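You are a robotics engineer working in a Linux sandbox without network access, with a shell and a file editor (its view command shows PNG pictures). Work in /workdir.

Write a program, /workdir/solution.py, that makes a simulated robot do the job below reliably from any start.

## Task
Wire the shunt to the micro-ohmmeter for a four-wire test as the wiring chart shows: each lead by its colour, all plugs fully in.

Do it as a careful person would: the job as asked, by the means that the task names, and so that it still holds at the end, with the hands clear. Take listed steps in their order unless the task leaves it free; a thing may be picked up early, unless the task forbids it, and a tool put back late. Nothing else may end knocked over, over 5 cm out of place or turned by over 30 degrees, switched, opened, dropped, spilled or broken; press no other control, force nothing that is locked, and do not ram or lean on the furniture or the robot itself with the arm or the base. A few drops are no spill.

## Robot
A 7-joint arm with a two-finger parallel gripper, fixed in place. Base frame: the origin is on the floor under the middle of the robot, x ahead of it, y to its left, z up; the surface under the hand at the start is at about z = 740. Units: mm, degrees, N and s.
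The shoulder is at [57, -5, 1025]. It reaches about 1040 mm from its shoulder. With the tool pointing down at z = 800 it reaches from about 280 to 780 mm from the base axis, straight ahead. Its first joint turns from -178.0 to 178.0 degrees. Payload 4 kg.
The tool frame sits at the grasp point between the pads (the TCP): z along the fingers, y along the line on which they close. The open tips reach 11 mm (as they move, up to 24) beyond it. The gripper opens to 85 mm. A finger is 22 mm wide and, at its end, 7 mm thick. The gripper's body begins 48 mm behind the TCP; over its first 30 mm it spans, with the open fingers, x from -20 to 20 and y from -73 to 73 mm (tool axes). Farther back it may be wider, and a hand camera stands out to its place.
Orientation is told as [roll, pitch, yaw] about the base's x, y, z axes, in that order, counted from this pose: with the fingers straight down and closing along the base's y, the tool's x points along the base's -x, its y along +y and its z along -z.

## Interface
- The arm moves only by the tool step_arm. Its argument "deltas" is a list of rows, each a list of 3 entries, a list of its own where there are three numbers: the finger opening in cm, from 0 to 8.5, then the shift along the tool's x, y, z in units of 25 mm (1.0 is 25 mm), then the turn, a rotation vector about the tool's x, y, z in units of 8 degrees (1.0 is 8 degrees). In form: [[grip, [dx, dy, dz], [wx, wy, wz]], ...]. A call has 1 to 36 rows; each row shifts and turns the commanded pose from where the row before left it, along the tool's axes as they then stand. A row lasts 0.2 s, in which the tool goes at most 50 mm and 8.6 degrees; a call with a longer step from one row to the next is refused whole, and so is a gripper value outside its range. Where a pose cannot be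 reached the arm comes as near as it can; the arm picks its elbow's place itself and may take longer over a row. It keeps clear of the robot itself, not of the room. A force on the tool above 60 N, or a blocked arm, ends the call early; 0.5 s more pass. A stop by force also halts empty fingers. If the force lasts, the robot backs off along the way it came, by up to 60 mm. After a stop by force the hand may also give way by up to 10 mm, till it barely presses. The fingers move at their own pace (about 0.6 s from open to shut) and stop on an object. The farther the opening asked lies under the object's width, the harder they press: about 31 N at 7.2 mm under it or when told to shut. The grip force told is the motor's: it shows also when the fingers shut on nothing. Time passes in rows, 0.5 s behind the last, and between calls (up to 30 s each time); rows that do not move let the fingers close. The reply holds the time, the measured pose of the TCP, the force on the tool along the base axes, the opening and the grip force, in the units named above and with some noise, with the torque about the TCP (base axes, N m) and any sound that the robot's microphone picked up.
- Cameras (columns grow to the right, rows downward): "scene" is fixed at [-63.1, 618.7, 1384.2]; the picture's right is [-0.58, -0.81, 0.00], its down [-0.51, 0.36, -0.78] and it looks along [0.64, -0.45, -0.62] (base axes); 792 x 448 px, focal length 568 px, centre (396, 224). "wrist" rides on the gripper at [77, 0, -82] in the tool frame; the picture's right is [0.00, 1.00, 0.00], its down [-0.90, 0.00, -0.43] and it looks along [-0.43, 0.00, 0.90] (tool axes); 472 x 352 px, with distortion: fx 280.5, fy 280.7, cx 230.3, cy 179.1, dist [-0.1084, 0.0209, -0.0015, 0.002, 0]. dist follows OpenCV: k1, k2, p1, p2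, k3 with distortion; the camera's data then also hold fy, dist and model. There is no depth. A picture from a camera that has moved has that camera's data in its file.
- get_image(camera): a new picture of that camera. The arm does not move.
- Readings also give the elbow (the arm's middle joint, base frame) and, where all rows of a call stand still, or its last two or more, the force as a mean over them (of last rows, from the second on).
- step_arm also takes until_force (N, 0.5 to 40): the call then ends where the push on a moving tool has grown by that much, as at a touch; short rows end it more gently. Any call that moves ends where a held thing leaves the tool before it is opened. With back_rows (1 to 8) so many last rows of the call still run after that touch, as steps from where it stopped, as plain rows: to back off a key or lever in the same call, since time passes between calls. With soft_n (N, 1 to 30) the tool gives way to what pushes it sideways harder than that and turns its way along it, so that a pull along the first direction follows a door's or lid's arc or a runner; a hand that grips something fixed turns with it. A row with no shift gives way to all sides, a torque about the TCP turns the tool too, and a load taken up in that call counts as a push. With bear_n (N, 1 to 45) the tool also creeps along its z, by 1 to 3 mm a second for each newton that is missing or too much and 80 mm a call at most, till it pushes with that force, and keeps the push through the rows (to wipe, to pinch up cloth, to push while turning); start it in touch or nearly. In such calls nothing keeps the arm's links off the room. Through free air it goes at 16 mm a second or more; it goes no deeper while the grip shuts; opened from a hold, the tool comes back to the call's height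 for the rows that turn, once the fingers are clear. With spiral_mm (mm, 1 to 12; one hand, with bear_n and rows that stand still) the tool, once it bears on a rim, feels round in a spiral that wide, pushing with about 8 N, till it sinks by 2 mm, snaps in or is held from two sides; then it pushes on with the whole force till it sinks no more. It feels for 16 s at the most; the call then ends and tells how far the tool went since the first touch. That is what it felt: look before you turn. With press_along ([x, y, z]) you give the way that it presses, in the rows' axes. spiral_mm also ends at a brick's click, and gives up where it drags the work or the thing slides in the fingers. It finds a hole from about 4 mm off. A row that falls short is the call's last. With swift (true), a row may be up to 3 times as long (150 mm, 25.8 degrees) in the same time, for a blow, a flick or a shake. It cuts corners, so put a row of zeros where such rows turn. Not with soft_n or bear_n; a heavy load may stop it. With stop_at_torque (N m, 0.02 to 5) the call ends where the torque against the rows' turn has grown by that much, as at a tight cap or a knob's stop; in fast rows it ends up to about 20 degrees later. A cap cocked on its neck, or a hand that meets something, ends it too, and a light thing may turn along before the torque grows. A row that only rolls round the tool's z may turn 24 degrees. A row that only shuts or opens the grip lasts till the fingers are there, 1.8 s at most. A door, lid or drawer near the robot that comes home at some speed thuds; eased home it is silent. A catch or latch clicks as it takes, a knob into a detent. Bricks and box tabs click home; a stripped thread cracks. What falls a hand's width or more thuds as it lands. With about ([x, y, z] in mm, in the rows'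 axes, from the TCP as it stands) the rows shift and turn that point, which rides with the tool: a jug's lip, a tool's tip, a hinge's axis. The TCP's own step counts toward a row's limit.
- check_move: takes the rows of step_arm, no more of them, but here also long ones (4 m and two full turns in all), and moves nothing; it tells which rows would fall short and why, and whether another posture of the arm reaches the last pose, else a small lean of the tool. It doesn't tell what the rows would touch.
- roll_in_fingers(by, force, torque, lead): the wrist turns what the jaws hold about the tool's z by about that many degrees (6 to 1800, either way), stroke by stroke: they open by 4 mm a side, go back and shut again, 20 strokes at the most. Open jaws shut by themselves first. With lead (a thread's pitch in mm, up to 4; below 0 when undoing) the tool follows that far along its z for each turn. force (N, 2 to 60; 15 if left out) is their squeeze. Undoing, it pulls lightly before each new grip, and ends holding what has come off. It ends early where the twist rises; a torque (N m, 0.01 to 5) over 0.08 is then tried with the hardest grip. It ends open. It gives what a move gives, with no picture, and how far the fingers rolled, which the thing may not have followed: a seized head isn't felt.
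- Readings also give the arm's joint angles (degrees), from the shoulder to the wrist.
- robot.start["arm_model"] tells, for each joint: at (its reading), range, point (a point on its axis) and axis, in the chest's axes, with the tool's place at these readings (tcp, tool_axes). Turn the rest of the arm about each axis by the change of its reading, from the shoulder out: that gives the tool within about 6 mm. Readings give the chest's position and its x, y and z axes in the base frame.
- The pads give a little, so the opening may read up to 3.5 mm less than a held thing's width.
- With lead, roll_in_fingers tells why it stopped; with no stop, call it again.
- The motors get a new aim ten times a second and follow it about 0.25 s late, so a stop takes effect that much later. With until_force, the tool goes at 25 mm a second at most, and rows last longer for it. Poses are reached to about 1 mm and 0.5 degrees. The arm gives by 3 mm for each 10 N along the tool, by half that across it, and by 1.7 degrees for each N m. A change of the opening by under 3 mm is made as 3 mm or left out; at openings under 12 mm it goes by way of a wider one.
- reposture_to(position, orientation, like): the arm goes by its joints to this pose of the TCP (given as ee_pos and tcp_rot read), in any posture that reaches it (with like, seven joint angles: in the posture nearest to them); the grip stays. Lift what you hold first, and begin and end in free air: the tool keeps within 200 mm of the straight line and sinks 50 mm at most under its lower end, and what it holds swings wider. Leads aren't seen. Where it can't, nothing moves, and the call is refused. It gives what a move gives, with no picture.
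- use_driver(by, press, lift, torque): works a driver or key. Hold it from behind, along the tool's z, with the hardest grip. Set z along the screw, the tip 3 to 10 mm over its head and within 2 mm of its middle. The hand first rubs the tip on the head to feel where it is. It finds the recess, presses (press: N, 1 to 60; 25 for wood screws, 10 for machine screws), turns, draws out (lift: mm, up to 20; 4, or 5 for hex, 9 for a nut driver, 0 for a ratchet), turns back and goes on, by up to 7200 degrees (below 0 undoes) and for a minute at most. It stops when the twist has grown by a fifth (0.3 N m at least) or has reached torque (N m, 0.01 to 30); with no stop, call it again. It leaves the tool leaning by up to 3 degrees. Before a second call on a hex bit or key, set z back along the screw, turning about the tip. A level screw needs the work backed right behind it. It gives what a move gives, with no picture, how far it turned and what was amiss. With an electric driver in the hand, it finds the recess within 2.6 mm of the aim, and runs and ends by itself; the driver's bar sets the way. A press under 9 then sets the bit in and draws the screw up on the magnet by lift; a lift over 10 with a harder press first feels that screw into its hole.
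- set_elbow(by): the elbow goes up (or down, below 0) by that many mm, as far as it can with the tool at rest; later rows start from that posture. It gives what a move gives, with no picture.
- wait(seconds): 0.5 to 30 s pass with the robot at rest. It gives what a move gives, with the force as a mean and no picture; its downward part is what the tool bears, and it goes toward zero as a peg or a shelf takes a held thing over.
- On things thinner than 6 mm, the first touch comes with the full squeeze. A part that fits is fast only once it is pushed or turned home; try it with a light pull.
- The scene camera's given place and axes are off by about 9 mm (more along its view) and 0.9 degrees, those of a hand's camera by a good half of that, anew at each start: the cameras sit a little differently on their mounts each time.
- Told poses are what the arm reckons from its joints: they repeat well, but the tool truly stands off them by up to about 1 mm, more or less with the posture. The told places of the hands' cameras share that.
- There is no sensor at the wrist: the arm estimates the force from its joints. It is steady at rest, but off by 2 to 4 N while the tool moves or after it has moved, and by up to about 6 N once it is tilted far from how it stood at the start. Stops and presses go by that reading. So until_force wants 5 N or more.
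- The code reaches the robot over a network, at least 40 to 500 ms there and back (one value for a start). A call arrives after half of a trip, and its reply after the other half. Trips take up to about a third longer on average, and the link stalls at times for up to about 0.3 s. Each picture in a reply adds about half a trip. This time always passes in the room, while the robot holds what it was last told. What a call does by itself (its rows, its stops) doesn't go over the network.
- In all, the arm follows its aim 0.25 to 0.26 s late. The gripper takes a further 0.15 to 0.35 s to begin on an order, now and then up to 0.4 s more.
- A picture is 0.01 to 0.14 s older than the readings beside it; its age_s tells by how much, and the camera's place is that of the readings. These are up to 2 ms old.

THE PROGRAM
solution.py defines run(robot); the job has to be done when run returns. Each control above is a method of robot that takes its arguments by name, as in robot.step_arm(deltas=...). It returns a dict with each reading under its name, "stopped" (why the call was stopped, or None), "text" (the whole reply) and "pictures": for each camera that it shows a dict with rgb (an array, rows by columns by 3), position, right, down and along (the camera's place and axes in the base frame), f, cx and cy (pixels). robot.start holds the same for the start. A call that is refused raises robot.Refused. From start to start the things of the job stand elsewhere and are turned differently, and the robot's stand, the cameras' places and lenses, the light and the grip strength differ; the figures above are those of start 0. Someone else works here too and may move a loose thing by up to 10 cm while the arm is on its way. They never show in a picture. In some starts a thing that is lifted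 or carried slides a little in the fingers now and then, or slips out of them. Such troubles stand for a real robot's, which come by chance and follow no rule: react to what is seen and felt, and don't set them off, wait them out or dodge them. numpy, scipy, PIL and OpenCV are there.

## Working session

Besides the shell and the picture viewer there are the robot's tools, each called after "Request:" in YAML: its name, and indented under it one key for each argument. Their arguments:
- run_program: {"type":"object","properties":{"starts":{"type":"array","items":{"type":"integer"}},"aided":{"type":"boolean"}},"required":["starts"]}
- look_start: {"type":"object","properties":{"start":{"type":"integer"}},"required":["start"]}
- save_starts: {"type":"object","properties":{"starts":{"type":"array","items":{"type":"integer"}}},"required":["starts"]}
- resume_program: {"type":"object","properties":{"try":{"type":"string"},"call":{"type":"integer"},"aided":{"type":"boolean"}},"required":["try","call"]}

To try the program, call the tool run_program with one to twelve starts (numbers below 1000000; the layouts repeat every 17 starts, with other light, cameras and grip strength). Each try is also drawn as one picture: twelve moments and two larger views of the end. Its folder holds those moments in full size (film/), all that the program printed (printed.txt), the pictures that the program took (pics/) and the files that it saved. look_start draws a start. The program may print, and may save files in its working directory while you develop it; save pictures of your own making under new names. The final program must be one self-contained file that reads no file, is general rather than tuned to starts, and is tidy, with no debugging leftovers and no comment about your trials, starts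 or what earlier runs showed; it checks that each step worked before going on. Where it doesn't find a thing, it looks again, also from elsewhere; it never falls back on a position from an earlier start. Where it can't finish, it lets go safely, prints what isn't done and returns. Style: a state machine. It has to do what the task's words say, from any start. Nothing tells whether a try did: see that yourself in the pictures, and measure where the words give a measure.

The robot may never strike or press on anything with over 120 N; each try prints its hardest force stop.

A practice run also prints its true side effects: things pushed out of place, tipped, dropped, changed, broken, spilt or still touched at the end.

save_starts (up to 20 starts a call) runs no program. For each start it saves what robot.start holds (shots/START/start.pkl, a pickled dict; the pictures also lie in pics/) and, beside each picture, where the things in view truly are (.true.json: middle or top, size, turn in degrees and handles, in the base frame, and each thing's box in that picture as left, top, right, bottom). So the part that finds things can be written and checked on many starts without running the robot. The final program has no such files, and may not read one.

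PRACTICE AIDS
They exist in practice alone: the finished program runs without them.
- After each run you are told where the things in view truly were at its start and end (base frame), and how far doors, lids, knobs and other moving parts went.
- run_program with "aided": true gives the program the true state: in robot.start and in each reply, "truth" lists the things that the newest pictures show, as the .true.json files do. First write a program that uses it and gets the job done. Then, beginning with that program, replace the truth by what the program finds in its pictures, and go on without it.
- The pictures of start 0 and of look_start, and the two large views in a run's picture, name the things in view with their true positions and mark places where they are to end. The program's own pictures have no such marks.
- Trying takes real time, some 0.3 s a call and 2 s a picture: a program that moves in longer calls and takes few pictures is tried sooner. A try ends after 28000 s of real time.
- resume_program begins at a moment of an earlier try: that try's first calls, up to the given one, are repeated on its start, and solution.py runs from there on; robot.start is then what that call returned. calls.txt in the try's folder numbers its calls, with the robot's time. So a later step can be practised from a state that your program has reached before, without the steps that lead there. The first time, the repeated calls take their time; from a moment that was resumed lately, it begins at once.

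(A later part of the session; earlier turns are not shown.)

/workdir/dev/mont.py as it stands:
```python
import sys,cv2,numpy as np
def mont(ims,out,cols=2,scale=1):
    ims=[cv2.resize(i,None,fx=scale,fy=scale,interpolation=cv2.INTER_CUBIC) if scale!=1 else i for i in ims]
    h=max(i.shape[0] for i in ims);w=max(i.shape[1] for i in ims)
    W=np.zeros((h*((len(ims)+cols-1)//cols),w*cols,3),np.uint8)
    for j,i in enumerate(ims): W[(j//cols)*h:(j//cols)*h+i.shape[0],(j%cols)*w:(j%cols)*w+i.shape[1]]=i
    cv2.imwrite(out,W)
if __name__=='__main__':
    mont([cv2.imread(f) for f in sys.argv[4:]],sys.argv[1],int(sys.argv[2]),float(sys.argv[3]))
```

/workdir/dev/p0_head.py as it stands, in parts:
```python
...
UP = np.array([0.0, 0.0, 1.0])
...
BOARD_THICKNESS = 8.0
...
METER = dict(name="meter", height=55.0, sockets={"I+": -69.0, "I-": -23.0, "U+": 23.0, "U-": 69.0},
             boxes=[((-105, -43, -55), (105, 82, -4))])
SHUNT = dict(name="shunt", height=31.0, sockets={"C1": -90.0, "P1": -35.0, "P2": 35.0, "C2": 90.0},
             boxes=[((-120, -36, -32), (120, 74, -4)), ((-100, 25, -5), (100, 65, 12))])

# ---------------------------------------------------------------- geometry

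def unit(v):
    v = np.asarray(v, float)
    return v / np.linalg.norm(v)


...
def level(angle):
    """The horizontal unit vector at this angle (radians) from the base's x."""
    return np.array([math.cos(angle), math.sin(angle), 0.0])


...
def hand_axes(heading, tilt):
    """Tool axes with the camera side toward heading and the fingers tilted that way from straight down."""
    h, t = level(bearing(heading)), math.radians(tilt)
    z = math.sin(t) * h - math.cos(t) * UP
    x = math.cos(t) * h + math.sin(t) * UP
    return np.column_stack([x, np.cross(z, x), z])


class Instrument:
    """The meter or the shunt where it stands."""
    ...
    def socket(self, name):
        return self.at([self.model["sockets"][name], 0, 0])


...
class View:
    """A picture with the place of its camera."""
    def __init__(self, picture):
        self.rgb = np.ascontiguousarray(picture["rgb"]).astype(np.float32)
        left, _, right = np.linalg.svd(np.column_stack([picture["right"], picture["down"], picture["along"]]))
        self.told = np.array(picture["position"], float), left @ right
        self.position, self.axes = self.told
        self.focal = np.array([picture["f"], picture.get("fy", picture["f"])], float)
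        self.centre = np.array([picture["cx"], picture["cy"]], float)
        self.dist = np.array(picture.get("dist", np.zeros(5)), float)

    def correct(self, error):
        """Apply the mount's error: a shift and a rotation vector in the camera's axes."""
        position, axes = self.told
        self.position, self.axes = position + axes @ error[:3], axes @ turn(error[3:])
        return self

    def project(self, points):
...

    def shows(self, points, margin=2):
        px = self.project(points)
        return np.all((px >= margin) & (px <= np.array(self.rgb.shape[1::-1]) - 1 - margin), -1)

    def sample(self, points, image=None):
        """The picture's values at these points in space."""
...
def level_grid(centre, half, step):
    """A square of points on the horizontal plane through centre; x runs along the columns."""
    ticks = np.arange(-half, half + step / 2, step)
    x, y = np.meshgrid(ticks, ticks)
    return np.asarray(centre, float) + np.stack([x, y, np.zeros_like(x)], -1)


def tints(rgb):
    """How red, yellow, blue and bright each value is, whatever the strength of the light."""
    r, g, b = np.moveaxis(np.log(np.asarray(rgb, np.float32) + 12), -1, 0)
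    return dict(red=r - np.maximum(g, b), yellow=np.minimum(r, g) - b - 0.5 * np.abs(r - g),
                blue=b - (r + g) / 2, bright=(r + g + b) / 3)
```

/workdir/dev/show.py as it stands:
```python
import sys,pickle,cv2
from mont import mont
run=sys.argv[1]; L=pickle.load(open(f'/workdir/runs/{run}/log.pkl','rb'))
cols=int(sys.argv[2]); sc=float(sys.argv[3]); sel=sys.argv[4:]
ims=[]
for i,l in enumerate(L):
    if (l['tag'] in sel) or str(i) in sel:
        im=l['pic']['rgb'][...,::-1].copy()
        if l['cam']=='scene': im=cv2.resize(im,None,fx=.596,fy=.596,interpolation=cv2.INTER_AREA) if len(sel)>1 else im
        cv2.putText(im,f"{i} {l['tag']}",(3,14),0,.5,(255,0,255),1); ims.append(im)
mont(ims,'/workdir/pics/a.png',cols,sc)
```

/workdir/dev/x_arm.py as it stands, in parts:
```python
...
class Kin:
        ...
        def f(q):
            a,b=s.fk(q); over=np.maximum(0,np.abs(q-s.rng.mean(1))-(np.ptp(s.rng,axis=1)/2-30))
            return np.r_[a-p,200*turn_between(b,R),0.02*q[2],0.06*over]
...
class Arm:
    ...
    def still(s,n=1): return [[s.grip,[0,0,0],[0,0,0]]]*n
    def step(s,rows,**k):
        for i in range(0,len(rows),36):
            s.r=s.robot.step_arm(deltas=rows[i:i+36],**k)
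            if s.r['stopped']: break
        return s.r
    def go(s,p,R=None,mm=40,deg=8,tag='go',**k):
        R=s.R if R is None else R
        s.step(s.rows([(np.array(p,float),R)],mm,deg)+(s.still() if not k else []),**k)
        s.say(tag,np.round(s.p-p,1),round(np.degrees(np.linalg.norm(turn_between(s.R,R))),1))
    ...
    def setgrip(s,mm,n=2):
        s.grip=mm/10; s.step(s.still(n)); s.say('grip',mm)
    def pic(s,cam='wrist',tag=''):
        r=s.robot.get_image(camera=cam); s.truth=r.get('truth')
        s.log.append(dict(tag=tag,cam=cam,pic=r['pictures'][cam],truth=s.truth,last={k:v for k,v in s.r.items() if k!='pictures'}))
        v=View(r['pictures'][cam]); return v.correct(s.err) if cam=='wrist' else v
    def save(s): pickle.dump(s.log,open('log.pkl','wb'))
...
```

Request:
resume_program:
  try: "004_start3"
  call: 31
  aided: true

```text
start 3: the program ran to its end; ended at 79 s after 25 calls; force stops 0; side effects: none; picture: runs/005_start3/film.png
truly, at the start (base frame, mm): red test lead middle [584.0, 89.0, 750.0]; red banana plug middle [456.0, 194.0, 754.0], turned 44.0 degrees; red banana plug middle [485.0, 222.0, 754.0], turned -137.0 degrees; black test lead middle [345.0, 456.0, 750.0]; black banana plug middle [443.0, 324.0, 754.0], turned -137.0 degrees; black banana plug middle [472.0, 351.0, 754.0], turned 44.0 degrees; yellow test lead middle [287.0, 402.0, 750.0]; yellow banana plug middle [385.0, 269.0, 754.0], turned -142.0 degrees; yellow banana plug middle [414.0, 296.0, 754.0], turned -137.0 degrees; blue test lead middle [642.0, 144.0, 750.0]; blue banana plug middle [514.0, 249.0, 754.0], turned -137.0 degrees; blue banana plug middle [543.0, 277.0, 754.0], turned -137.0 degrees; micro-ohmmeter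 middle [482.0, 476.0, 775.0], turned -46.0 degrees; shunt kit board middle [511.0, 317.0, 744.0], turned -46.0 degrees; mounted shunt middle [675.0, 273.0, 770.0], turned -46.0 degrees
truly, at the end (base frame, mm): red test lead middle [584.0, 89.0, 750.0]; red banana plug middle [456.0, 194.0, 754.0], turned 44.0 degrees; red banana plug middle [485.0, 222.0, 754.0], turned -138.0 degrees; black test lead middle [345.0, 456.0, 750.0]; black banana plug middle [443.0, 324.0, 755.0], turned -137.0 degrees; black banana plug middle [472.0, 351.0, 755.0], turned 46.0 degrees; yellow test lead middle [381.0, 463.0, 798.0]; yellow banana plug middle [367.0, 260.0, 755.0], turned -171.0 degrees; yellow banana plug middle [481.0, 444.0, 815.0], turned -90.0 degrees; blue test lead middle [642.0, 144.0, 750.0]; blue banana plug middle [514.0, 249.0, 754.0], turned -137.0 degrees; blue banana plug middle [543.0, 277.0, 754.0], turned -139.0 degrees; micro-ohmmeter middle [482.0, 476.0, 775.0], turned -46.0 degrees; shunt kit board middle [511.0, 317.0, 744.0], turned -46.0 degrees; mounted shunt middle [675.0, 273.0, 770.0], turned -46.0 degrees; wiring chart middle [732.0, 485.0, 873.0], turned -45.0 degrees
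 the force on the tool changed by as much as was asked; the commanded pose now lies on the row's line, as far along as the tool got
tip [ 0.2 -0.1 -6.2] ["stopped in row 19: the force on the tool changed by as much as was asked; the commanded pose now lies on the row's line, as far along as the tool got"]
go [ 0.2 -0.3 15.7] 0.4 | t 60.4 z 837.7 F [-1.9, -0.2, 3.6] o 12.8 29.6 J [ 36  46  15 104 -87  49 -46] stopped in row 6: the force on the tool changed by as much as was asked; the commanded pose now lies on the row's line, as far along as the tool got
tip [ 0.2 -0.1 -6.2] ["stopped in row 6: the force on the tool changed by as much as was asked; the commanded pose now lies on the row's line, as far along as the tool got"]
go [ 0.3  0.  10.3] 0.4 | t 63.8 z 832.3 F [-2.0, 0.7, 2.1] o 12.8 29.5 J [ 36  46  15 103 -87  48 -46] stopped in row 13: the force on the tool changed by as much as was asked; the commanded pose now lies on the row's line, as far along as the tool got
tip [  0.2  -0.3 -11.8] ["stopped in row 13: the force on the tool changed by as much as was asked; the commanded pose now lies on the row's line, as far along as the tool got"]
go [ 0.2 -0.3  9.9] 0.4 | t 66.5 z 831.9 F [-2.6, 0.7, 1.9] o 12.8 29.8 J [ 35  46  14 104 -88  48 -45] stopped in row 9: the force on the tool changed by as much as was asked; the commanded pose now lies on the row's line, as far along as the tool got
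tip [  0.3   0.  -11.9] ["stopped in row 9: the force on the tool changed by as much as was asked; the commanded pose now lies on the row's line, as far along as the tool got"]
go [0.7 0.3 9.5] 0.2 | t 69.5 z 831.5 F [-1.3, 0.4, 3.3] o 12.8 30.2 J [ 36  46  14 103 -88  48 -46] stopped in row 10: the force on the tool changed by as much as was asked; the commanded pose now lies on the row's line, as far along as the tool got
tip [  0.7   0.3 -12.5] ["stopped in row 10: the force on the tool changed by as much as was asked; the commanded pose now lies on the row's line, as far along as the tool got"]
go [ 0.6 -0.2  8.7] 0.4 | t 72.3 z 830.7 F [-1.4, -2.6, 16.3] o 12.8 29.5 J [ 35  46  14 104 -88  48 -44] 
tip [  0.8   0.  -13.2] []
go [0.6 0.  3.5] 0.7 | t 75.0 z 825.5 F [-3.2, -5.3, 22.1] o 12.8 30.1 J [ 35  47  14 104 -89  48 -43] 
tip [  0.8   0.5 -18.3] ['heard: snap']
grip 24 | t 76.9 z 825.5 F [-2.1, -0.3, 2.3] o 23.6 0.0 J [ 35  47  13 104 -90  48 -43] 
go [ -2.6   0.9 -13. ] 1.5 | t 78.8 z 854.4 F [-2.5, 0.3, 1.7] o 23.6 0.0 J [ 32  42  15 107 -83  50 -46]
```

```bash
cd /workdir/runs/005_start3; head -6 printed.txt | cut -c1-420; cd /workdir/dev; python3 - <<'E'
import pickle
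L=pickle.load(open('../runs/005_start3/log.pkl','rb'))
for i,l in enumerate(L): print(i,l['tag'],l['last']['ee_pos'],[(t['centre'],t['tilt'],t['foot_top_z']) for t in l['truth'] if 'yellow b' in t['name'] and t['centre'][2]>770])
E
python3 show.py 005_start3 3 1 0 1 3 6 10 12; python3 mont.py ../pics/b.png 1 1 ../runs/005_start3/pics/$(ls ../runs/005_start3/pics | grep scene.png | tail -1)
```

```text
go [-0.2  0.3 -0.3] 0.1 | t 51.8 z 903.7 F [-2.8, -0.1, 1.3] o 12.8 29.5 J [ 38  38  18 102 -79  51 -58] 
go [-0.6 -0.3 -0.1] 0.3 | t 53.4 z 851.9 F [-1.3, -0.6, 1.6] o 12.8 29.4 J [ 37  44  16 104 -86  49 -49] 
[{'name': 'yellow banana plug', 'centre': [369.0, 260.0, 755.0], 'size': [13.0, 13.0, 57.0], 'yaw': -170.0, 'tilt': 90, 'foot_top_z': [747.0, 762.0]}, {'name': 'yellow banana plug', 'centre': [480.0, 444.0, 840.0], 'size': [13.0, 13.0, 57.0], 'yaw': -91.0, 'tilt': 1, 'foot_top_z': [811.0, 868.0]}]
S [480.76124951 444.34404719 802.6       ] [480.68200609 444.7860274  802.6       ]
go [ 0.2 -0.1 15.8] 0.3 | t 58.3 z 837.8 F [-1.3, -0.1, 3.6] o 12.8 30.3 J [ 36  45  15 104 -87  49 -46] stopped in row 19: the force on the tool changed by as much as was asked; the commanded pose now lies on the row's line, as far along as the tool got
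tip [ 0.2 -0.1 -6.2] ["stopped in row 19: the force on the tool changed by as much as was asked; the commanded pose now lies on the row's line, as far along as the tool got"]
0 above [480.3, 424.8, 903.7] [([481.0, 444.0, 891.0], 0, [863.0, 920.0])]
1 near [479.9, 424.2, 851.9] [([480.0, 444.0, 840.0], 1, [811.0, 868.0])]
2  [479.9, 424.2, 851.9] [([480.0, 444.0, 840.0], 1, [811.0, 868.0])]
3 push [480.7, 424.4, 837.8] [([481.0, 444.0, 825.0], 1, [797.0, 854.0])]
4 push [480.7, 424.2, 837.7] [([481.0, 444.0, 825.0], 1, [797.0, 854.0])]
5 push [480.8, 424.5, 832.3] [([481.0, 444.0, 820.0], 1, [791.0, 848.0])]
6 push [480.7, 424.2, 831.9] [([481.0, 444.0, 820.0], 1, [791.0, 848.0])]
7 push [481.2, 424.8, 831.5] [([482.0, 444.0, 819.0], 1, [790.0, 848.0])]
8 push [481.1, 424.3, 830.7] [([482.0, 444.0, 819.0], 1, [790.0, 847.0])]
9 push [481.1, 424.5, 825.5] [([481.0, 444.0, 814.0], 1, [786.0, 843.0])]
10 open [481.0, 424.4, 825.5] [([481.0, 444.0, 815.0], 1, [786.0, 843.0])]
11 back [477.2, 382.4, 854.4] [([481.0, 444.0, 815.0], 1, [786.0, 843.0])]
12  [477.2, 382.4, 854.4] [([481.0, 444.0, 815.0], 1, [786.0, 843.0])]
```

View /workdir/pics/a.png

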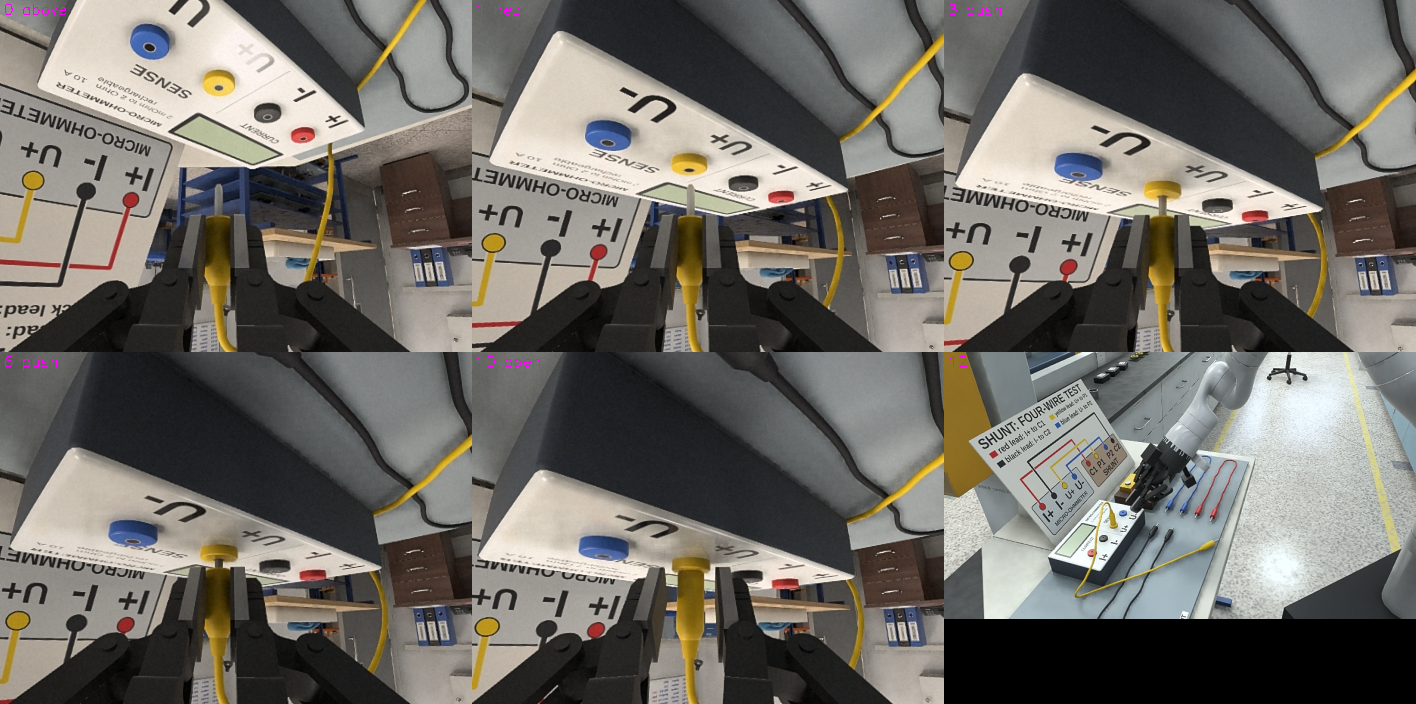

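View /workdir/pics/b.png

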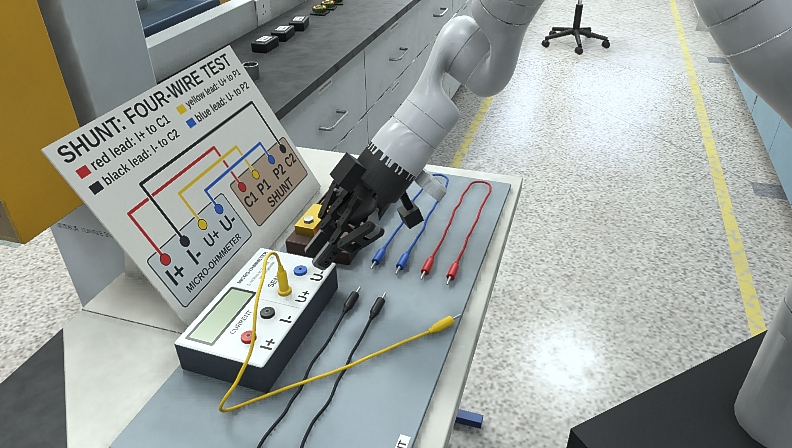

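```bash
cd /workdir/dev; cat > e4.py <<'E'
def run(robot):
    A=Arm(robot); A.grip=0; A.step(A.still())
    A.err=np.r_[6.82,-1.17,-5.46,np.radians([-.29,-.27,.32])]
    say=A.say; A.say=lambda *a:None
    def tell(tag):
        A.pic(tag=tag); t=[(t['centre'],t['tilt']) for t in A.truth if 'yellow b' in t['name'] and t['centre'][2]>770]
        print(tag,'t',A.r['time_s'],'tip',np.round((A.p+A.R@tip-S)@np.column_stack([h,np.cross(UP,h),UP]),1),A.r['wrist_force'],t,[x[:230] for x in A.r['text'].split('chest axes')[1].split('\n')[1:] if 'as much as' not in x])
    try:
        m=Instrument(METER,[464.9,461.0,802.6],math.radians(-46.4)); u,v=m.axes[:,0],m.axes[:,1]
        tip=np.array([15.2,.2,43.3]); S=m.socket('U+'); h=unit(u-v)
        R=hand_axes(u-v,-45)
        A.go(S+60*UP-R@tip,R,mm=20,deg=6)
        for off in (1.5,2.2,3.0,-1.5,-2.2,-3.0,4.0):
            A.go(S+5*UP+off*h-R@tip,R,mm=20); A.go(S+5*UP+off*h-R@tip,R,mm=20)
            A.go(S-5*UP+off*h-R@tip,R,mm=1,until_force=6); tell('off %.1f'%off)
            if off!=4: A.go(A.p+10*UP,mm=3)
        A.step(A.still(10),bear_n=35,spiral_mm=5,press_along=(A.R.T@-UP).tolist()); tell('spiral')
        A.step(A.still(3)); tell('still')
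        A.step(A.still(15),bear_n=35,press_along=(A.R.T@-UP).tolist()); tell('bear')
        A.step(A.still(3)); tell('still')
        A.setgrip(24); tell('open'); p=A.p-30*A.R[:,2]; A.go(p,mm=15); print(A.p-p)
    finally: A.save()
E
cat p0_head.py p1_kit.py x_arm.py e4.py > ../solution.py
```

```text
(no output)
```

Request:
resume_program:
  try: "004_start3"
  call: 31
  aided: true

```text
start 3: the program ran to its end; ended at 113 s after 47 calls; force stops 0; side effects: kelvin meter is still touched; picture: runs/006_start3/film.png
truly, at the start (base frame, mm): red test lead middle [584.0, 89.0, 750.0]; red banana plug middle [456.0, 194.0, 754.0], turned 44.0 degrees; red banana plug middle [485.0, 222.0, 754.0], turned -137.0 degrees; black test lead middle [345.0, 456.0, 750.0]; black banana plug middle [443.0, 324.0, 754.0], turned -137.0 degrees; black banana plug middle [472.0, 351.0, 754.0], turned 44.0 degrees; yellow test lead middle [287.0, 402.0, 750.0]; yellow banana plug middle [385.0, 269.0, 754.0], turned -142.0 degrees; yellow banana plug middle [414.0, 296.0, 754.0], turned -137.0 degrees; blue test lead middle [642.0, 144.0, 750.0]; blue banana plug middle [514.0, 249.0, 754.0], turned -137.0 degrees; blue banana plug middle [543.0, 277.0, 754.0], turned -137.0 degrees; micro-ohmmeter middle [482.0, 476.0, 775.0], turned -46.0 degrees; shunt kit board middle [511.0, 317.0, 744.0], turned -46.0 degrees; mounted shunt middle [675.0, 273.0, 770.0], turned -46.0 degrees
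truly, at the end (base frame, mm): red test lead middle [584.0, 89.0, 750.0]; red banana plug middle [456.0, 194.0, 754.0], turned 44.0 degrees; red banana plug middle [485.0, 222.0, 754.0], turned -138.0 degrees; black test lead middle [345.0, 456.0, 750.0]; black banana plug middle [443.0, 324.0, 754.0], turned -137.0 degrees; black banana plug middle [472.0, 351.0, 754.0], turned -154.0 degrees; yellow test lead middle [382.0, 462.0, 798.0]; yellow banana plug middle [367.0, 260.0, 755.0], turned -172.0 degrees; yellow banana plug middle [482.0, 443.0, 815.0], turned -93.0 degrees; blue test lead middle [642.0, 144.0, 750.0]; blue banana plug middle [514.0, 249.0, 754.0], turned -165.0 degrees; blue banana plug middle [543.0, 277.0, 754.0], turned 45.0 degrees; micro-ohmmeter middle [482.0, 476.0, 775.0], turned -46.0 degrees; shunt kit board middle [511.0, 317.0, 744.0], turned -46.0 degrees; mounted shunt middle [675.0, 273.0, 770.0], turned -46.0 degrees; wiring chart middle [732.0, 485.0, 873.0], turned -45.0 degrees
off 1.5 t 57.1 tip [ 1.2  0.1 -4.2] [-1.2, 1.6, 4.4] [([481.0, 443.0, 827.0], 2)] []
off 2.2 t 63.9 tip [ 2.1  0.  -4.6] [-2.3, -0.2, 4.6] [([481.0, 442.0, 827.0], 4)] []
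off 3.0 t 70.8 tip [ 2.5  0.  -4.6] [-2.1, 0.6, 4.6] [([481.0, 442.0, 827.0], 4)] []
off -1.5 t 77.6 tip [-1.5  0.1 -0.3] [-2.7, 0.3, 3.8] [([481.0, 446.0, 831.0], 4)] []
off -2.2 t 84.2 tip [-1.8  0.2 -0.4] [-1.3, 0.4, 3.6] [([481.0, 446.0, 831.0], 4)] []
off -3.0 t 91.1 tip [-3.3 -0.1 -0.4] [-2.3, -0.6, 2.2] [([481.0, 447.0, 831.0], 4)] []
off 4.0 t 97.9 tip [ 3.1  0.1 -4.4] [-1.5, 1.2, 4.4] [([481.0, 441.0, 828.0], 5)] []
spiral t 101.8 tip [ -1.1   0.2 -20.4] [-2.6, -1.5, 4.6] [([481.0, 443.0, 815.0], 1)] ['heard: snap', 'stopped in row 10: it sank and bears again, or is held from two sides; the commanded pose is now the measured one']
still t 103.3 tip [ -1.1   0.2 -20.4] [-3.5, -2.5, 4.3] [([481.0, 443.0, 815.0], 1)] []
bear t 107.2 tip [ -1.6   0.5 -20.4] [-11.4, -10.8, 35.1] [([482.0, 443.0, 815.0], 2)] []
still t 108.6 tip [ -1.7   0.5 -20.3] [-12.1, -11.2, 35.1] [([482.0, 443.0, 815.0], 2)] []
open t 111.2 tip [ -1.7   0.5 -20.2] [-3.9, 0.7, 1.9] [([482.0, 443.0, 815.0], 1)] []
[ -0.32032943   2.58101827 -19.58362829]
```

```bash
cd /workdir/dev; cat > p2_plug.py <<'E'

# ---------------------------------------------------------------- the kit as a whole

def box_distance(points, low, high):
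    gap = np.maximum(np.asarray(low) - points, points - np.asarray(high))
    return np.linalg.norm(np.maximum(gap, 0), axis=-1) + np.minimum(gap.max(-1), 0)


def segment_distance(points, a, b):
    share = np.clip((points - a) @ (b - a) / ((b - a) @ (b - a)), 0, 1)
    return np.linalg.norm(points - a - share[..., None] * (b - a), axis=-1)


class Kit:
    """The board with the instruments on it and the chart behind it. The origin is the middle of its top."""

    def __init__(self, meter, shunt):
        self.things = meter, shunt
        self.axes = shunt.axes
        self.right, self.back = self.axes[:, 0], self.axes[:, 1]
        self.origin = shunt.at([-SHUNT_ON_BOARD[0], -SHUNT_ON_BOARD[1], -SHUNT["height"]])
        self.z = self.origin[2]

    def at(self, local):
        return self.origin + np.asarray(local, float) @ self.axes.T

    def local(self, points):
        return (np.asarray(points, float) - self.origin) @ self.axes

    def socket(self, name):
        return next(t.socket(name) for t in self.things if name in t.model["sockets"])

    def distance(self, points, plugs=()):
        """How far each point is from the instruments, the chart and these plugs."""
        points = np.asarray(points, float)
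        gaps = [box_distance((points - t.origin) @ t.axes, *box) for t in self.things for box in t.model["boxes"]]
        local = self.local(points)
        gaps.append((CHART_FOOT - local[..., 1]) * math.cos(CHART_LEAN) + local[..., 2] * math.sin(CHART_LEAN))
        gaps += [segment_distance(points, p.at(PIN + 3), p.at(PLUG_LENGTH)) - RADIUS for p in plugs]
        return np.min(gaps, 0)

    def floor(self, point):
        """The height of what lies under this point."""
        heights = [self.z if np.all(np.abs(self.local(point)[:2]) < BOARD_HALF) else self.z - BOARD_THICKNESS]
        for thing in self.things:
            local = ((point - thing.origin) @ thing.axes)[:2]
            heights += [thing.origin[2] + high[2] for low, high in thing.model["boxes"]
                        if np.all(local > low[:2]) and np.all(local < high[:2])]
        return max(heights)

    def bare_board(self):
        """Points on the board in front of the instruments."""
        return self.at([[x, y, 0] for x in range(-340, 341, 10) for y in range(-150, 11, 10)])


# ---------------------------------------------------------------- finding plugs

def plug_radius(depth):
    """The radius of the coloured part at this distance behind the pin's tip."""
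    return np.interp(depth, [45, 50, PLUG_LENGTH, PLUG_LENGTH + 1], [RADIUS, 3.5, 2.6, 1.9])


class Plug:
    """A plug: the point of its axis at which it is gripped, and the way that its pin points."""

    def __init__(self, colour, middle, axis, score=0.0):
        self.colour, self.middle, self.axis, self.score = colour, np.array(middle, float), unit(axis), score

    def at(self, depth):
        return self.middle + np.multiply.outer(GRIP_DEPTH - np.asarray(depth, float), self.axis)

    def moved(self, position, axes):
        """This plug, given in a frame, with that frame put at a pose."""
        return Plug(self.colour, position + axes @ self.middle, axes @ self.axis)

    def seen_from(self, position, axes):
        return Plug(self.colour, (self.middle - position) @ axes, self.axis @ axes)


def colour_maps(rgb, board_colour):
    """For each lead's colour, how much each pixel has of it (0 to 1), judged against the board's colour."""
    def above(value, edge, width):
        return np.clip(0.5 + (value - edge) / width, 0, 1)

    tint = tints(rgb * (np.array([150, 160, 165]) / board_colour))
    stain = np.maximum(np.maximum(tint["red"], tint["yellow"]), tint["blue"])
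    maps = dict(red=above(tint["red"], 0.5, 0.6), yellow=above(tint["yellow"], 0.45, 0.7),
                blue=above(tint["blue"], 0.42, 0.4),
                black=above(math.log(170) - tint["bright"], 0.62, 0.4) * above(-stain, -0.25, 0.15))
    return {colour: values.astype(np.float32) for colour, values in maps.items()}


# Where a plug's colour is expected and where it isn't, as (distance behind the tip, offset across).
PLUG_MARKS = dict(
    barrel=[(s, w) for s in (20, 25, 30, 35, 40, 44) for w in (-4, 0, 4)],
    tail=[(s, 0) for s in (48, 51, 54)],
    sides=[(s, w) for s in (20, 26, 32, 38, 44) for w in (-9.5, 9.5)],
    front=[(s, w) for s in (10, 13) for w in (-4, 0, 4)],
    neck=[(s, w) for s in (52, 55, 58) for w in (-6, 6)])


def plug_scores(view, colour, middles, axes):
    """How well a plug at each of these poses agrees with the picture: 1 at best, under 0.5 badly."""
    across = np.cross(axes, middles - view.position)
    across /= np.linalg.norm(across, axis=-1, keepdims=True)
    share = {}
    for part, marks in PLUG_MARKS.items():
        depth, offset = np.array(marks, float).T
        points = middles[:, None] + (GRIP_DEPTH - depth)[:, None] * axes[:, None] + offset[:, None] * across[:, None]
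        seen = view.sample(points, view.open) * view.shows(points)
        doubt = 0.3 * (1 - seen)
        share[part] = np.mean(seen * view.sample(points, view.colours[colour]) + doubt, 1)
    return (0.75 * share["barrel"] + 0.25 * share["tail"]
            - 0.7 * share["sides"] - 0.5 * share["front"] - 0.4 * share["neck"])


def find_plugs(view, colour, centre, half):
    """The plugs of this colour that lie at about the level of centre, the likeliest first."""
    grid = level_grid(centre, half, 1.5)
    values = view.sample(grid, view.colours[colour] * view.open) * view.shows(grid)
    thick = cv2.GaussianBlur(values, None, 2.5) - cv2.GaussianBlur(values, None, 8)
    peaks = np.argwhere((thick == ndimage.maximum_filter(thick, 9)) & (thick > 0.25))
    tries = [(level(a), along, aside) for a in np.radians(np.arange(0, 360, 7.5))
             for along in range(-12, 13, 2) for aside in (-1.5, 0, 1.5)]
    axes = np.array([axis for axis, _, _ in tries])
    shifts = np.array([along * axis + aside * np.cross(UP, axis) for axis, along, aside in tries])
    found = []
    for peak in peaks[np.argsort(-thick[tuple(peaks.T)])[:30]]:
        middles = grid[tuple(peak)] + shifts
        scores = plug_scores(view, colour, middles, axes)
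        best = np.argmax(scores)
        found.append(Plug(colour, middles[best], axes[best], scores[best]))
    plugs = []
    for plug in sorted(found, key=lambda p: -p.score):
        if plug.score > 0.3 and all(np.linalg.norm(plug.middle - p.middle) > 14 for p in plugs):
            plugs.append(plug)
    return plugs


def outline_distance(plug, origin, rays):
    """How far each ray passes outside the plug's coloured part (below 0: through it), and at which depth."""
    slant = rays @ plug.axis
    flat = rays - slant[:, None] * plug.axis
    size = np.maximum(np.linalg.norm(flat, axis=1), 1e-6)
    flat /= size[:, None]
    gap = plug.middle - origin
    aside = np.cross(flat, plug.axis) @ gap
    depth = GRIP_DEPTH + gap @ plug.axis - (flat @ gap) * slant / size
    chord = np.sqrt(np.maximum(RADIUS ** 2 - aside ** 2, 1.0))
    distances = []
    for t in np.linspace(-1, 1, 5)[:, None] * chord:
        s = depth - t * slant / size
        distances.append(np.maximum(np.hypot(aside, t) - plug_radius(s), PIN - s))
    return np.min(distances, 0), depth


def fit_plug(views, plug, posed, count, spreads=(1.5, 0.0)):
    """Fit a plug's outline to the pictures. posed(x) gives the plug and its penalties for count numbers x."""
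    x = np.zeros(count + 1)
    for spread in spreads:
        guess, patches = posed(x[1:])[0], []
        for view in views:
            scale = view.focal[0] / max((guess.middle - view.position) @ view.axes[:, 2], 30)
            ends = view.project(guess.at([PIN, PLUG_LENGTH]))
            low = np.maximum(ends.min(0) - 14 * scale, 0).astype(int)
            high = np.maximum(ends.max(0) + 14 * scale, 0).astype(int)
            window = np.s_[low[1]:high[1], low[0]:high[0]]
            rays = view.rays()[window].reshape(-1, 3)
            distance, depth = outline_distance(guess, view.position, rays)
            use = (np.abs(distance) < 2.5 + 2 * spread) & (depth < PLUG_LENGTH) & (view.open[window].ravel() > 0.5)
            values = view.colours[plug.colour]
            values = cv2.GaussianBlur(values, None, spread * scale) if spread else values
            patches.append((view.position, rays[use], values[window].ravel()[use], math.hypot(0.35 / scale, 0.6 * spread)))

        def misfits(x):
            trial, penalties = posed(x[1:])
            errors = [0.5 - 0.5 * np.tanh((outline_distance(trial, origin, rays)[0] - x[0]) / (2 * blur)) - values
                      for origin, rays, values, blur in patches]
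            return np.concatenate(errors + [penalties, [x[0]]])

        x = least_squares(misfits, x, loss="soft_l1", f_scale=0.3, diff_step=None, max_nfev=25, x_scale=1.0).x
    fitted = posed(x[1:])[0]
    fitted.score = float(np.mean([plug_scores(v, plug.colour, fitted.middle[None], fitted.axis[None]) for v in views]))
    return fitted


def fit_free_plug(views, plug):
    """The plug's whole pose from two or more pictures."""
    side = unit(np.cross(UP, plug.axis) + [1e-6, 0, 0])
    over = np.cross(plug.axis, side)

    def posed(x):
        return Plug(plug.colour, plug.middle + x[:3], plug.axis + (x[3] * side + x[4] * over) / 20), 0.03 * x

    return fit_plug(views, plug, posed, 5)


def place_along_ray(first, views, plug, floor):
    """Settle the height and the slope of a plug that was seen in the first picture only."""
    def lifted(point, z):
        ray = point - first.position
        return first.position + ray * (z - first.position[2]) / ray[2]

    middles, axes = [], []
    for z in floor + np.arange(-4, 110, 2.0):
        for rise in range(-24, 25, 4):
            front, rear = lifted(plug.at(PIN), z + rise / 2), lifted(plug.at(45), z - rise / 2)
            axes += [unit(front - rear)] * 3
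            middles += [front - (GRIP_DEPTH - PIN + shift) * axes[-1] for shift in (-3, 0, 3)]
    middles, axes = np.array(middles), np.array(axes)
    scores = np.mean([plug_scores(view, plug.colour, middles, axes) for view in views], 0)
    best = np.argmax(scores - 0.1 * np.abs(axes[:, 2]))
    return Plug(plug.colour, middles[best], axes[best], scores[best])

E
python3 - <<'E'
s=open('p0_head.py').read()
s=s.replace('''

# ---------------------------------------------------------------- geometry''','''SHUNT_ON_BOARD = (145.0, 68.0)
BOARD_HALF = (360.0, 160.0)
CHART_FOOT, CHART_LEAN = 175.0, math.radians(33)

# A plug, in distances behind its pin's tip: the pin, then the barrel, then a taper to the cord.
PIN, GRIP_DEPTH, PLUG_LENGTH, RADIUS = 17.0, 34.0, 57.0, 6.5


# ---------------------------------------------------------------- geometry''')
s=s.replace('''        self.dist = np.array(picture.get("dist", np.zeros(5)), float)
''','''        self.dist = np.array(picture.get("dist", np.zeros(5)), float)
        self.open = np.ones(self.rgb.shape[:2], np.float32)  # 0 where the hand hides the view
        self.colours = None
        self._rays = None
''')
s=s.replace('''    def shows(self''','''    def rays(self):
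        """The direction in which each pixel looks."""
        if self._rays is None:
            pixels = np.indices(self.open.shape, float)[::-1].reshape(2, -1).T
            matrix = np.array([[self.focal[0], 0, self.centre[0]], [0, self.focal[1], self.centre[1]], [0, 0, 1]])
            flat = cv2.undistortPoints(np.ascontiguousarray(pixels)[:, None], matrix, self.dist)[:, 0]
            self._rays = np.column_stack([flat, np.ones(len(flat))]).reshape(*self.open.shape, 3)
        return self._rays @ self.axes.T

    def shows(self''')
open('p0_head.py','w').write(s)
E
cat > t3.py <<'E'
import pickle,json,time,sys,glob
exec(open('p0_head.py').read()+open('p1_kit.py').read()+open('p2_plug.py').read())
np.set_printoptions(suppress=True,linewidth=200)
ims=[]
for s in range(17):
    st=pickle.load(open(f'../shots/{s}/start.pkl','rb'))
    T=[t for t in json.load(open(f'../shots/{s}/pics/000_scene.true.json'))['things'] if 'plug' in t['name']]
    c=np.mean([t['centre'] for t in T],0); V=View(st['pictures']['wrist'])
    kit=Kit(Instrument(METER,c+[0,0,49]-135*level(-math.pi/4)+133*level(math.pi/4),-math.pi/4),Instrument(SHUNT,c+[0,0,25]+145*level(-math.pi/4)+133*level(math.pi/4),-math.pi/4))
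    P=kit.bare_board(); P=P[V.shows(P)]; ref=np.percentile(V.sample(P),60,axis=0); V.colours=colour_maps(V.rgb,ref)
    out=[];t0=time.time()
    for col in V.colours:
        ps=find_plugs(V,col,kit.at([0,0,6.5]),380)
        tr=np.array([t['centre'] for t in T if col in t['name']])
        out.append(col[:3]+' '+' '.join(('%.2f'%p.score)+('' if np.linalg.norm(tr-p.at(28.5),axis=1).min()<16 and abs(p.axis@kit.right)>.97 and (p.axis@kit.right)*kit.local(p.middle)[0]<0 else '!') for p in ps[:4]))
    print(s,ref,' | '.join(out),round(time.time()-t0,1))
    if s in(1,7,9,13): ims.append(np.uint8(255*np.clip(np.stack([V.colours['blue']+V.colours['black']*.6,V.colours['yellow']+V.colours['black']*.6,V.colours['red']+V.colours['yellow']+V.colours['black']*.6],-1),0,1)))
from mont import mont; mont(ims,'../pics/a.png',4,.9)
L=pickle.load(open('../runs/004_start3/log.pkl','rb')); err=np.r_[6.82,-1.17,-5.46,np.radians([-.29,-.27,.32])]
kit=Kit(Instrument(METER,[464.97,461,802.69],math.radians(-46.48)),Instrument(SHUNT,[660.08,259.96,778.98],math.radians(-46.49)))
Vs=[View(L[i]['pic']).correct(err) for i in (0,2,3)]
for V in Vs:
    P=kit.bare_board(); P=P[V.shows(P)]; V.colours=colour_maps(V.rgb,np.percentile(V.sample(P),60,axis=0))
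for col in ('black','yellow'):
  for p in find_plugs(Vs[0],col,kit.at([0,0,6.5]),380)[:2]:
    t0=time.time();q=place_along_ray(Vs[0],Vs,p,kit.z); f=fit_free_plug(Vs,q); print(col,np.round(q.at(28.5),1),np.round(f.at(28.5),1),np.round(f.axis@kit.axes,3),round(f.score,2),round(time.time()-t0,1))
E
python3 t3.py
```

```text
0 [156.46016 152.64961 146.56485] red 0.97 0.97 0.72! 0.31! | yel 0.96 0.95 0.51! 0.46! | blu 0.98 0.98 0.77! 0.49! | bla 0.94 0.94 0.63! 0.58! 0.9
1 [167.55624 161.14218 155.9625 ] red 0.95 0.94 0.88! 0.50! | yel 0.99 0.96 0.70! 0.58! | blu 0.97 0.96 0.86! 0.53! | bla 0.95 0.80 0.54! 0.54! 1.0
2 [163.12656 164.24063 164.82657] red 0.99 0.47! 0.34! | yel 0.39! 0.37! 0.33! | blu 1.00 0.79 0.40! | bla 0.65! 0.59! 0.55! 0.54! 0.8
3 [161.99258 162.54062 159.41113] red 0.98 0.97 0.89! 0.64! | yel 0.98 0.97 0.42! 0.38! | blu 0.99 0.96 0.87! 0.43! | bla 0.78 0.67! 0.66! 0.66! 0.8
4 [181.7336 193.5584 204.5914] red 0.67 0.66 0.38! | yel 0.88 0.86 0.35! | blu 0.80 0.77 0.63! 0.31! | bla 0.91 0.91 0.59! 0.52! 0.7
5 [157.51993 163.10703 169.56133] red 0.94 0.83! 0.36! | yel 0.93 0.92 0.32! | blu 0.96 0.95 0.35! | bla 0.91! 0.88 0.87 0.58! 0.8
6 [147.73125 156.      166.69785] red 0.46! 0.35! 0.33! | yel 0.41! 0.34! | blu 0.48! 0.46! 0.45! 0.45! | bla 0.64! 0.55! 0.50! 0.50! 0.8
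7 [146.375   161.77148 164.90234] red 0.93 0.92 0.73! 0.62! | yel 0.96 0.94 0.65! 0.60! | blu 0.97 0.97 0.67! 0.46! | bla 0.91 0.90 0.80! 0.61! 0.9
8 [199.17188 203.22656 207.72363] red 0.98 0.96 0.67! | yel 0.96 0.95 0.57! 0.39! | blu 0.98 0.98 0.38! | bla 0.91 0.87 0.66! 0.58! 0.8
9 [144.39726 150.89688 150.19316] red 0.95 0.95 0.77! 0.46! | yel 0.96 0.95 0.61! 0.41! | blu 0.95 0.94 0.78! 0.31! | bla 0.98 0.77 0.60! 0.60! 0.8
10 [183.68945 180.3164  174.99844] red 0.96 0.93 0.80! 0.55! | yel 0.98 0.97 0.76! 0.74! | blu 0.98 0.97 0.82! 0.46! | bla 0.97 0.82 0.58! 0.54! 0.9
11 [141.41562 150.78789 152.58984] red 1.00 1.00 0.65! 0.30! | yel 0.98 0.98 0.51! 0.51! | blu 1.00 1.00 0.45! 0.39! | bla 0.94 0.93 0.70! 0.62! 0.8
12 [150.6084  161.66211 163.67911] red 0.84 0.82 | yel 0.89 0.88 0.69! 0.36! | blu 0.88 0.83 0.71! 0.36! | bla 0.92 0.91 0.57! 0.56! 0.7
13 [162.85507 169.46875 171.77579] red 0.98 0.97 0.71! 0.67! | yel 0.99 0.97 0.62! 0.45! | blu 0.98 0.98 0.61! 0.45! | bla 0.88 0.84 0.79! 0.77! 0.9
14 [162.10469 167.60313 162.6125 ] red 1.00 1.00 0.44! 0.43! | yel 0.99 0.99 0.45! 0.44! | blu 1.00 1.00 0.52! 0.46! | bla 0.91 0.84 0.79! 0.58! 1.1
15 [132.3625  145.04297 153.24805] red 1.00 1.00 0.45! 0.39! | yel 0.37! 0.36! 0.35! 0.34! | blu 1.00 1.00 0.82! 0.47! | bla 0.68! 0.66! 0.66! 0.56! 1.0
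16 [168.38907 173.54297 177.26875] red 0.99 0.99 0.80! 0.79! | yel 1.00 0.99 0.75! 0.58! | blu 0.99 0.99 0.77! 0.76! | bla 0.90 0.85 0.79! 0.77! 1.0
black [442.9 324.8 752. ] [442.  325.1 752.8] [ 1.    -0.002 -0.007] 0.93 0.2
black [473.  352.1 752. ] [470.6 354.7 751.5] [0.994 0.022 0.107] 0.72 0.2
yellow [411.6 298.2 750. ] [413.  297.5 753.2] [ 1.    -0.009 -0.01 ] 0.99 0.1
yellow [382.7 269.5 750. ] [384.1 270.  753.2] [ 1.    -0.003  0.005] 0.86 0.2
```

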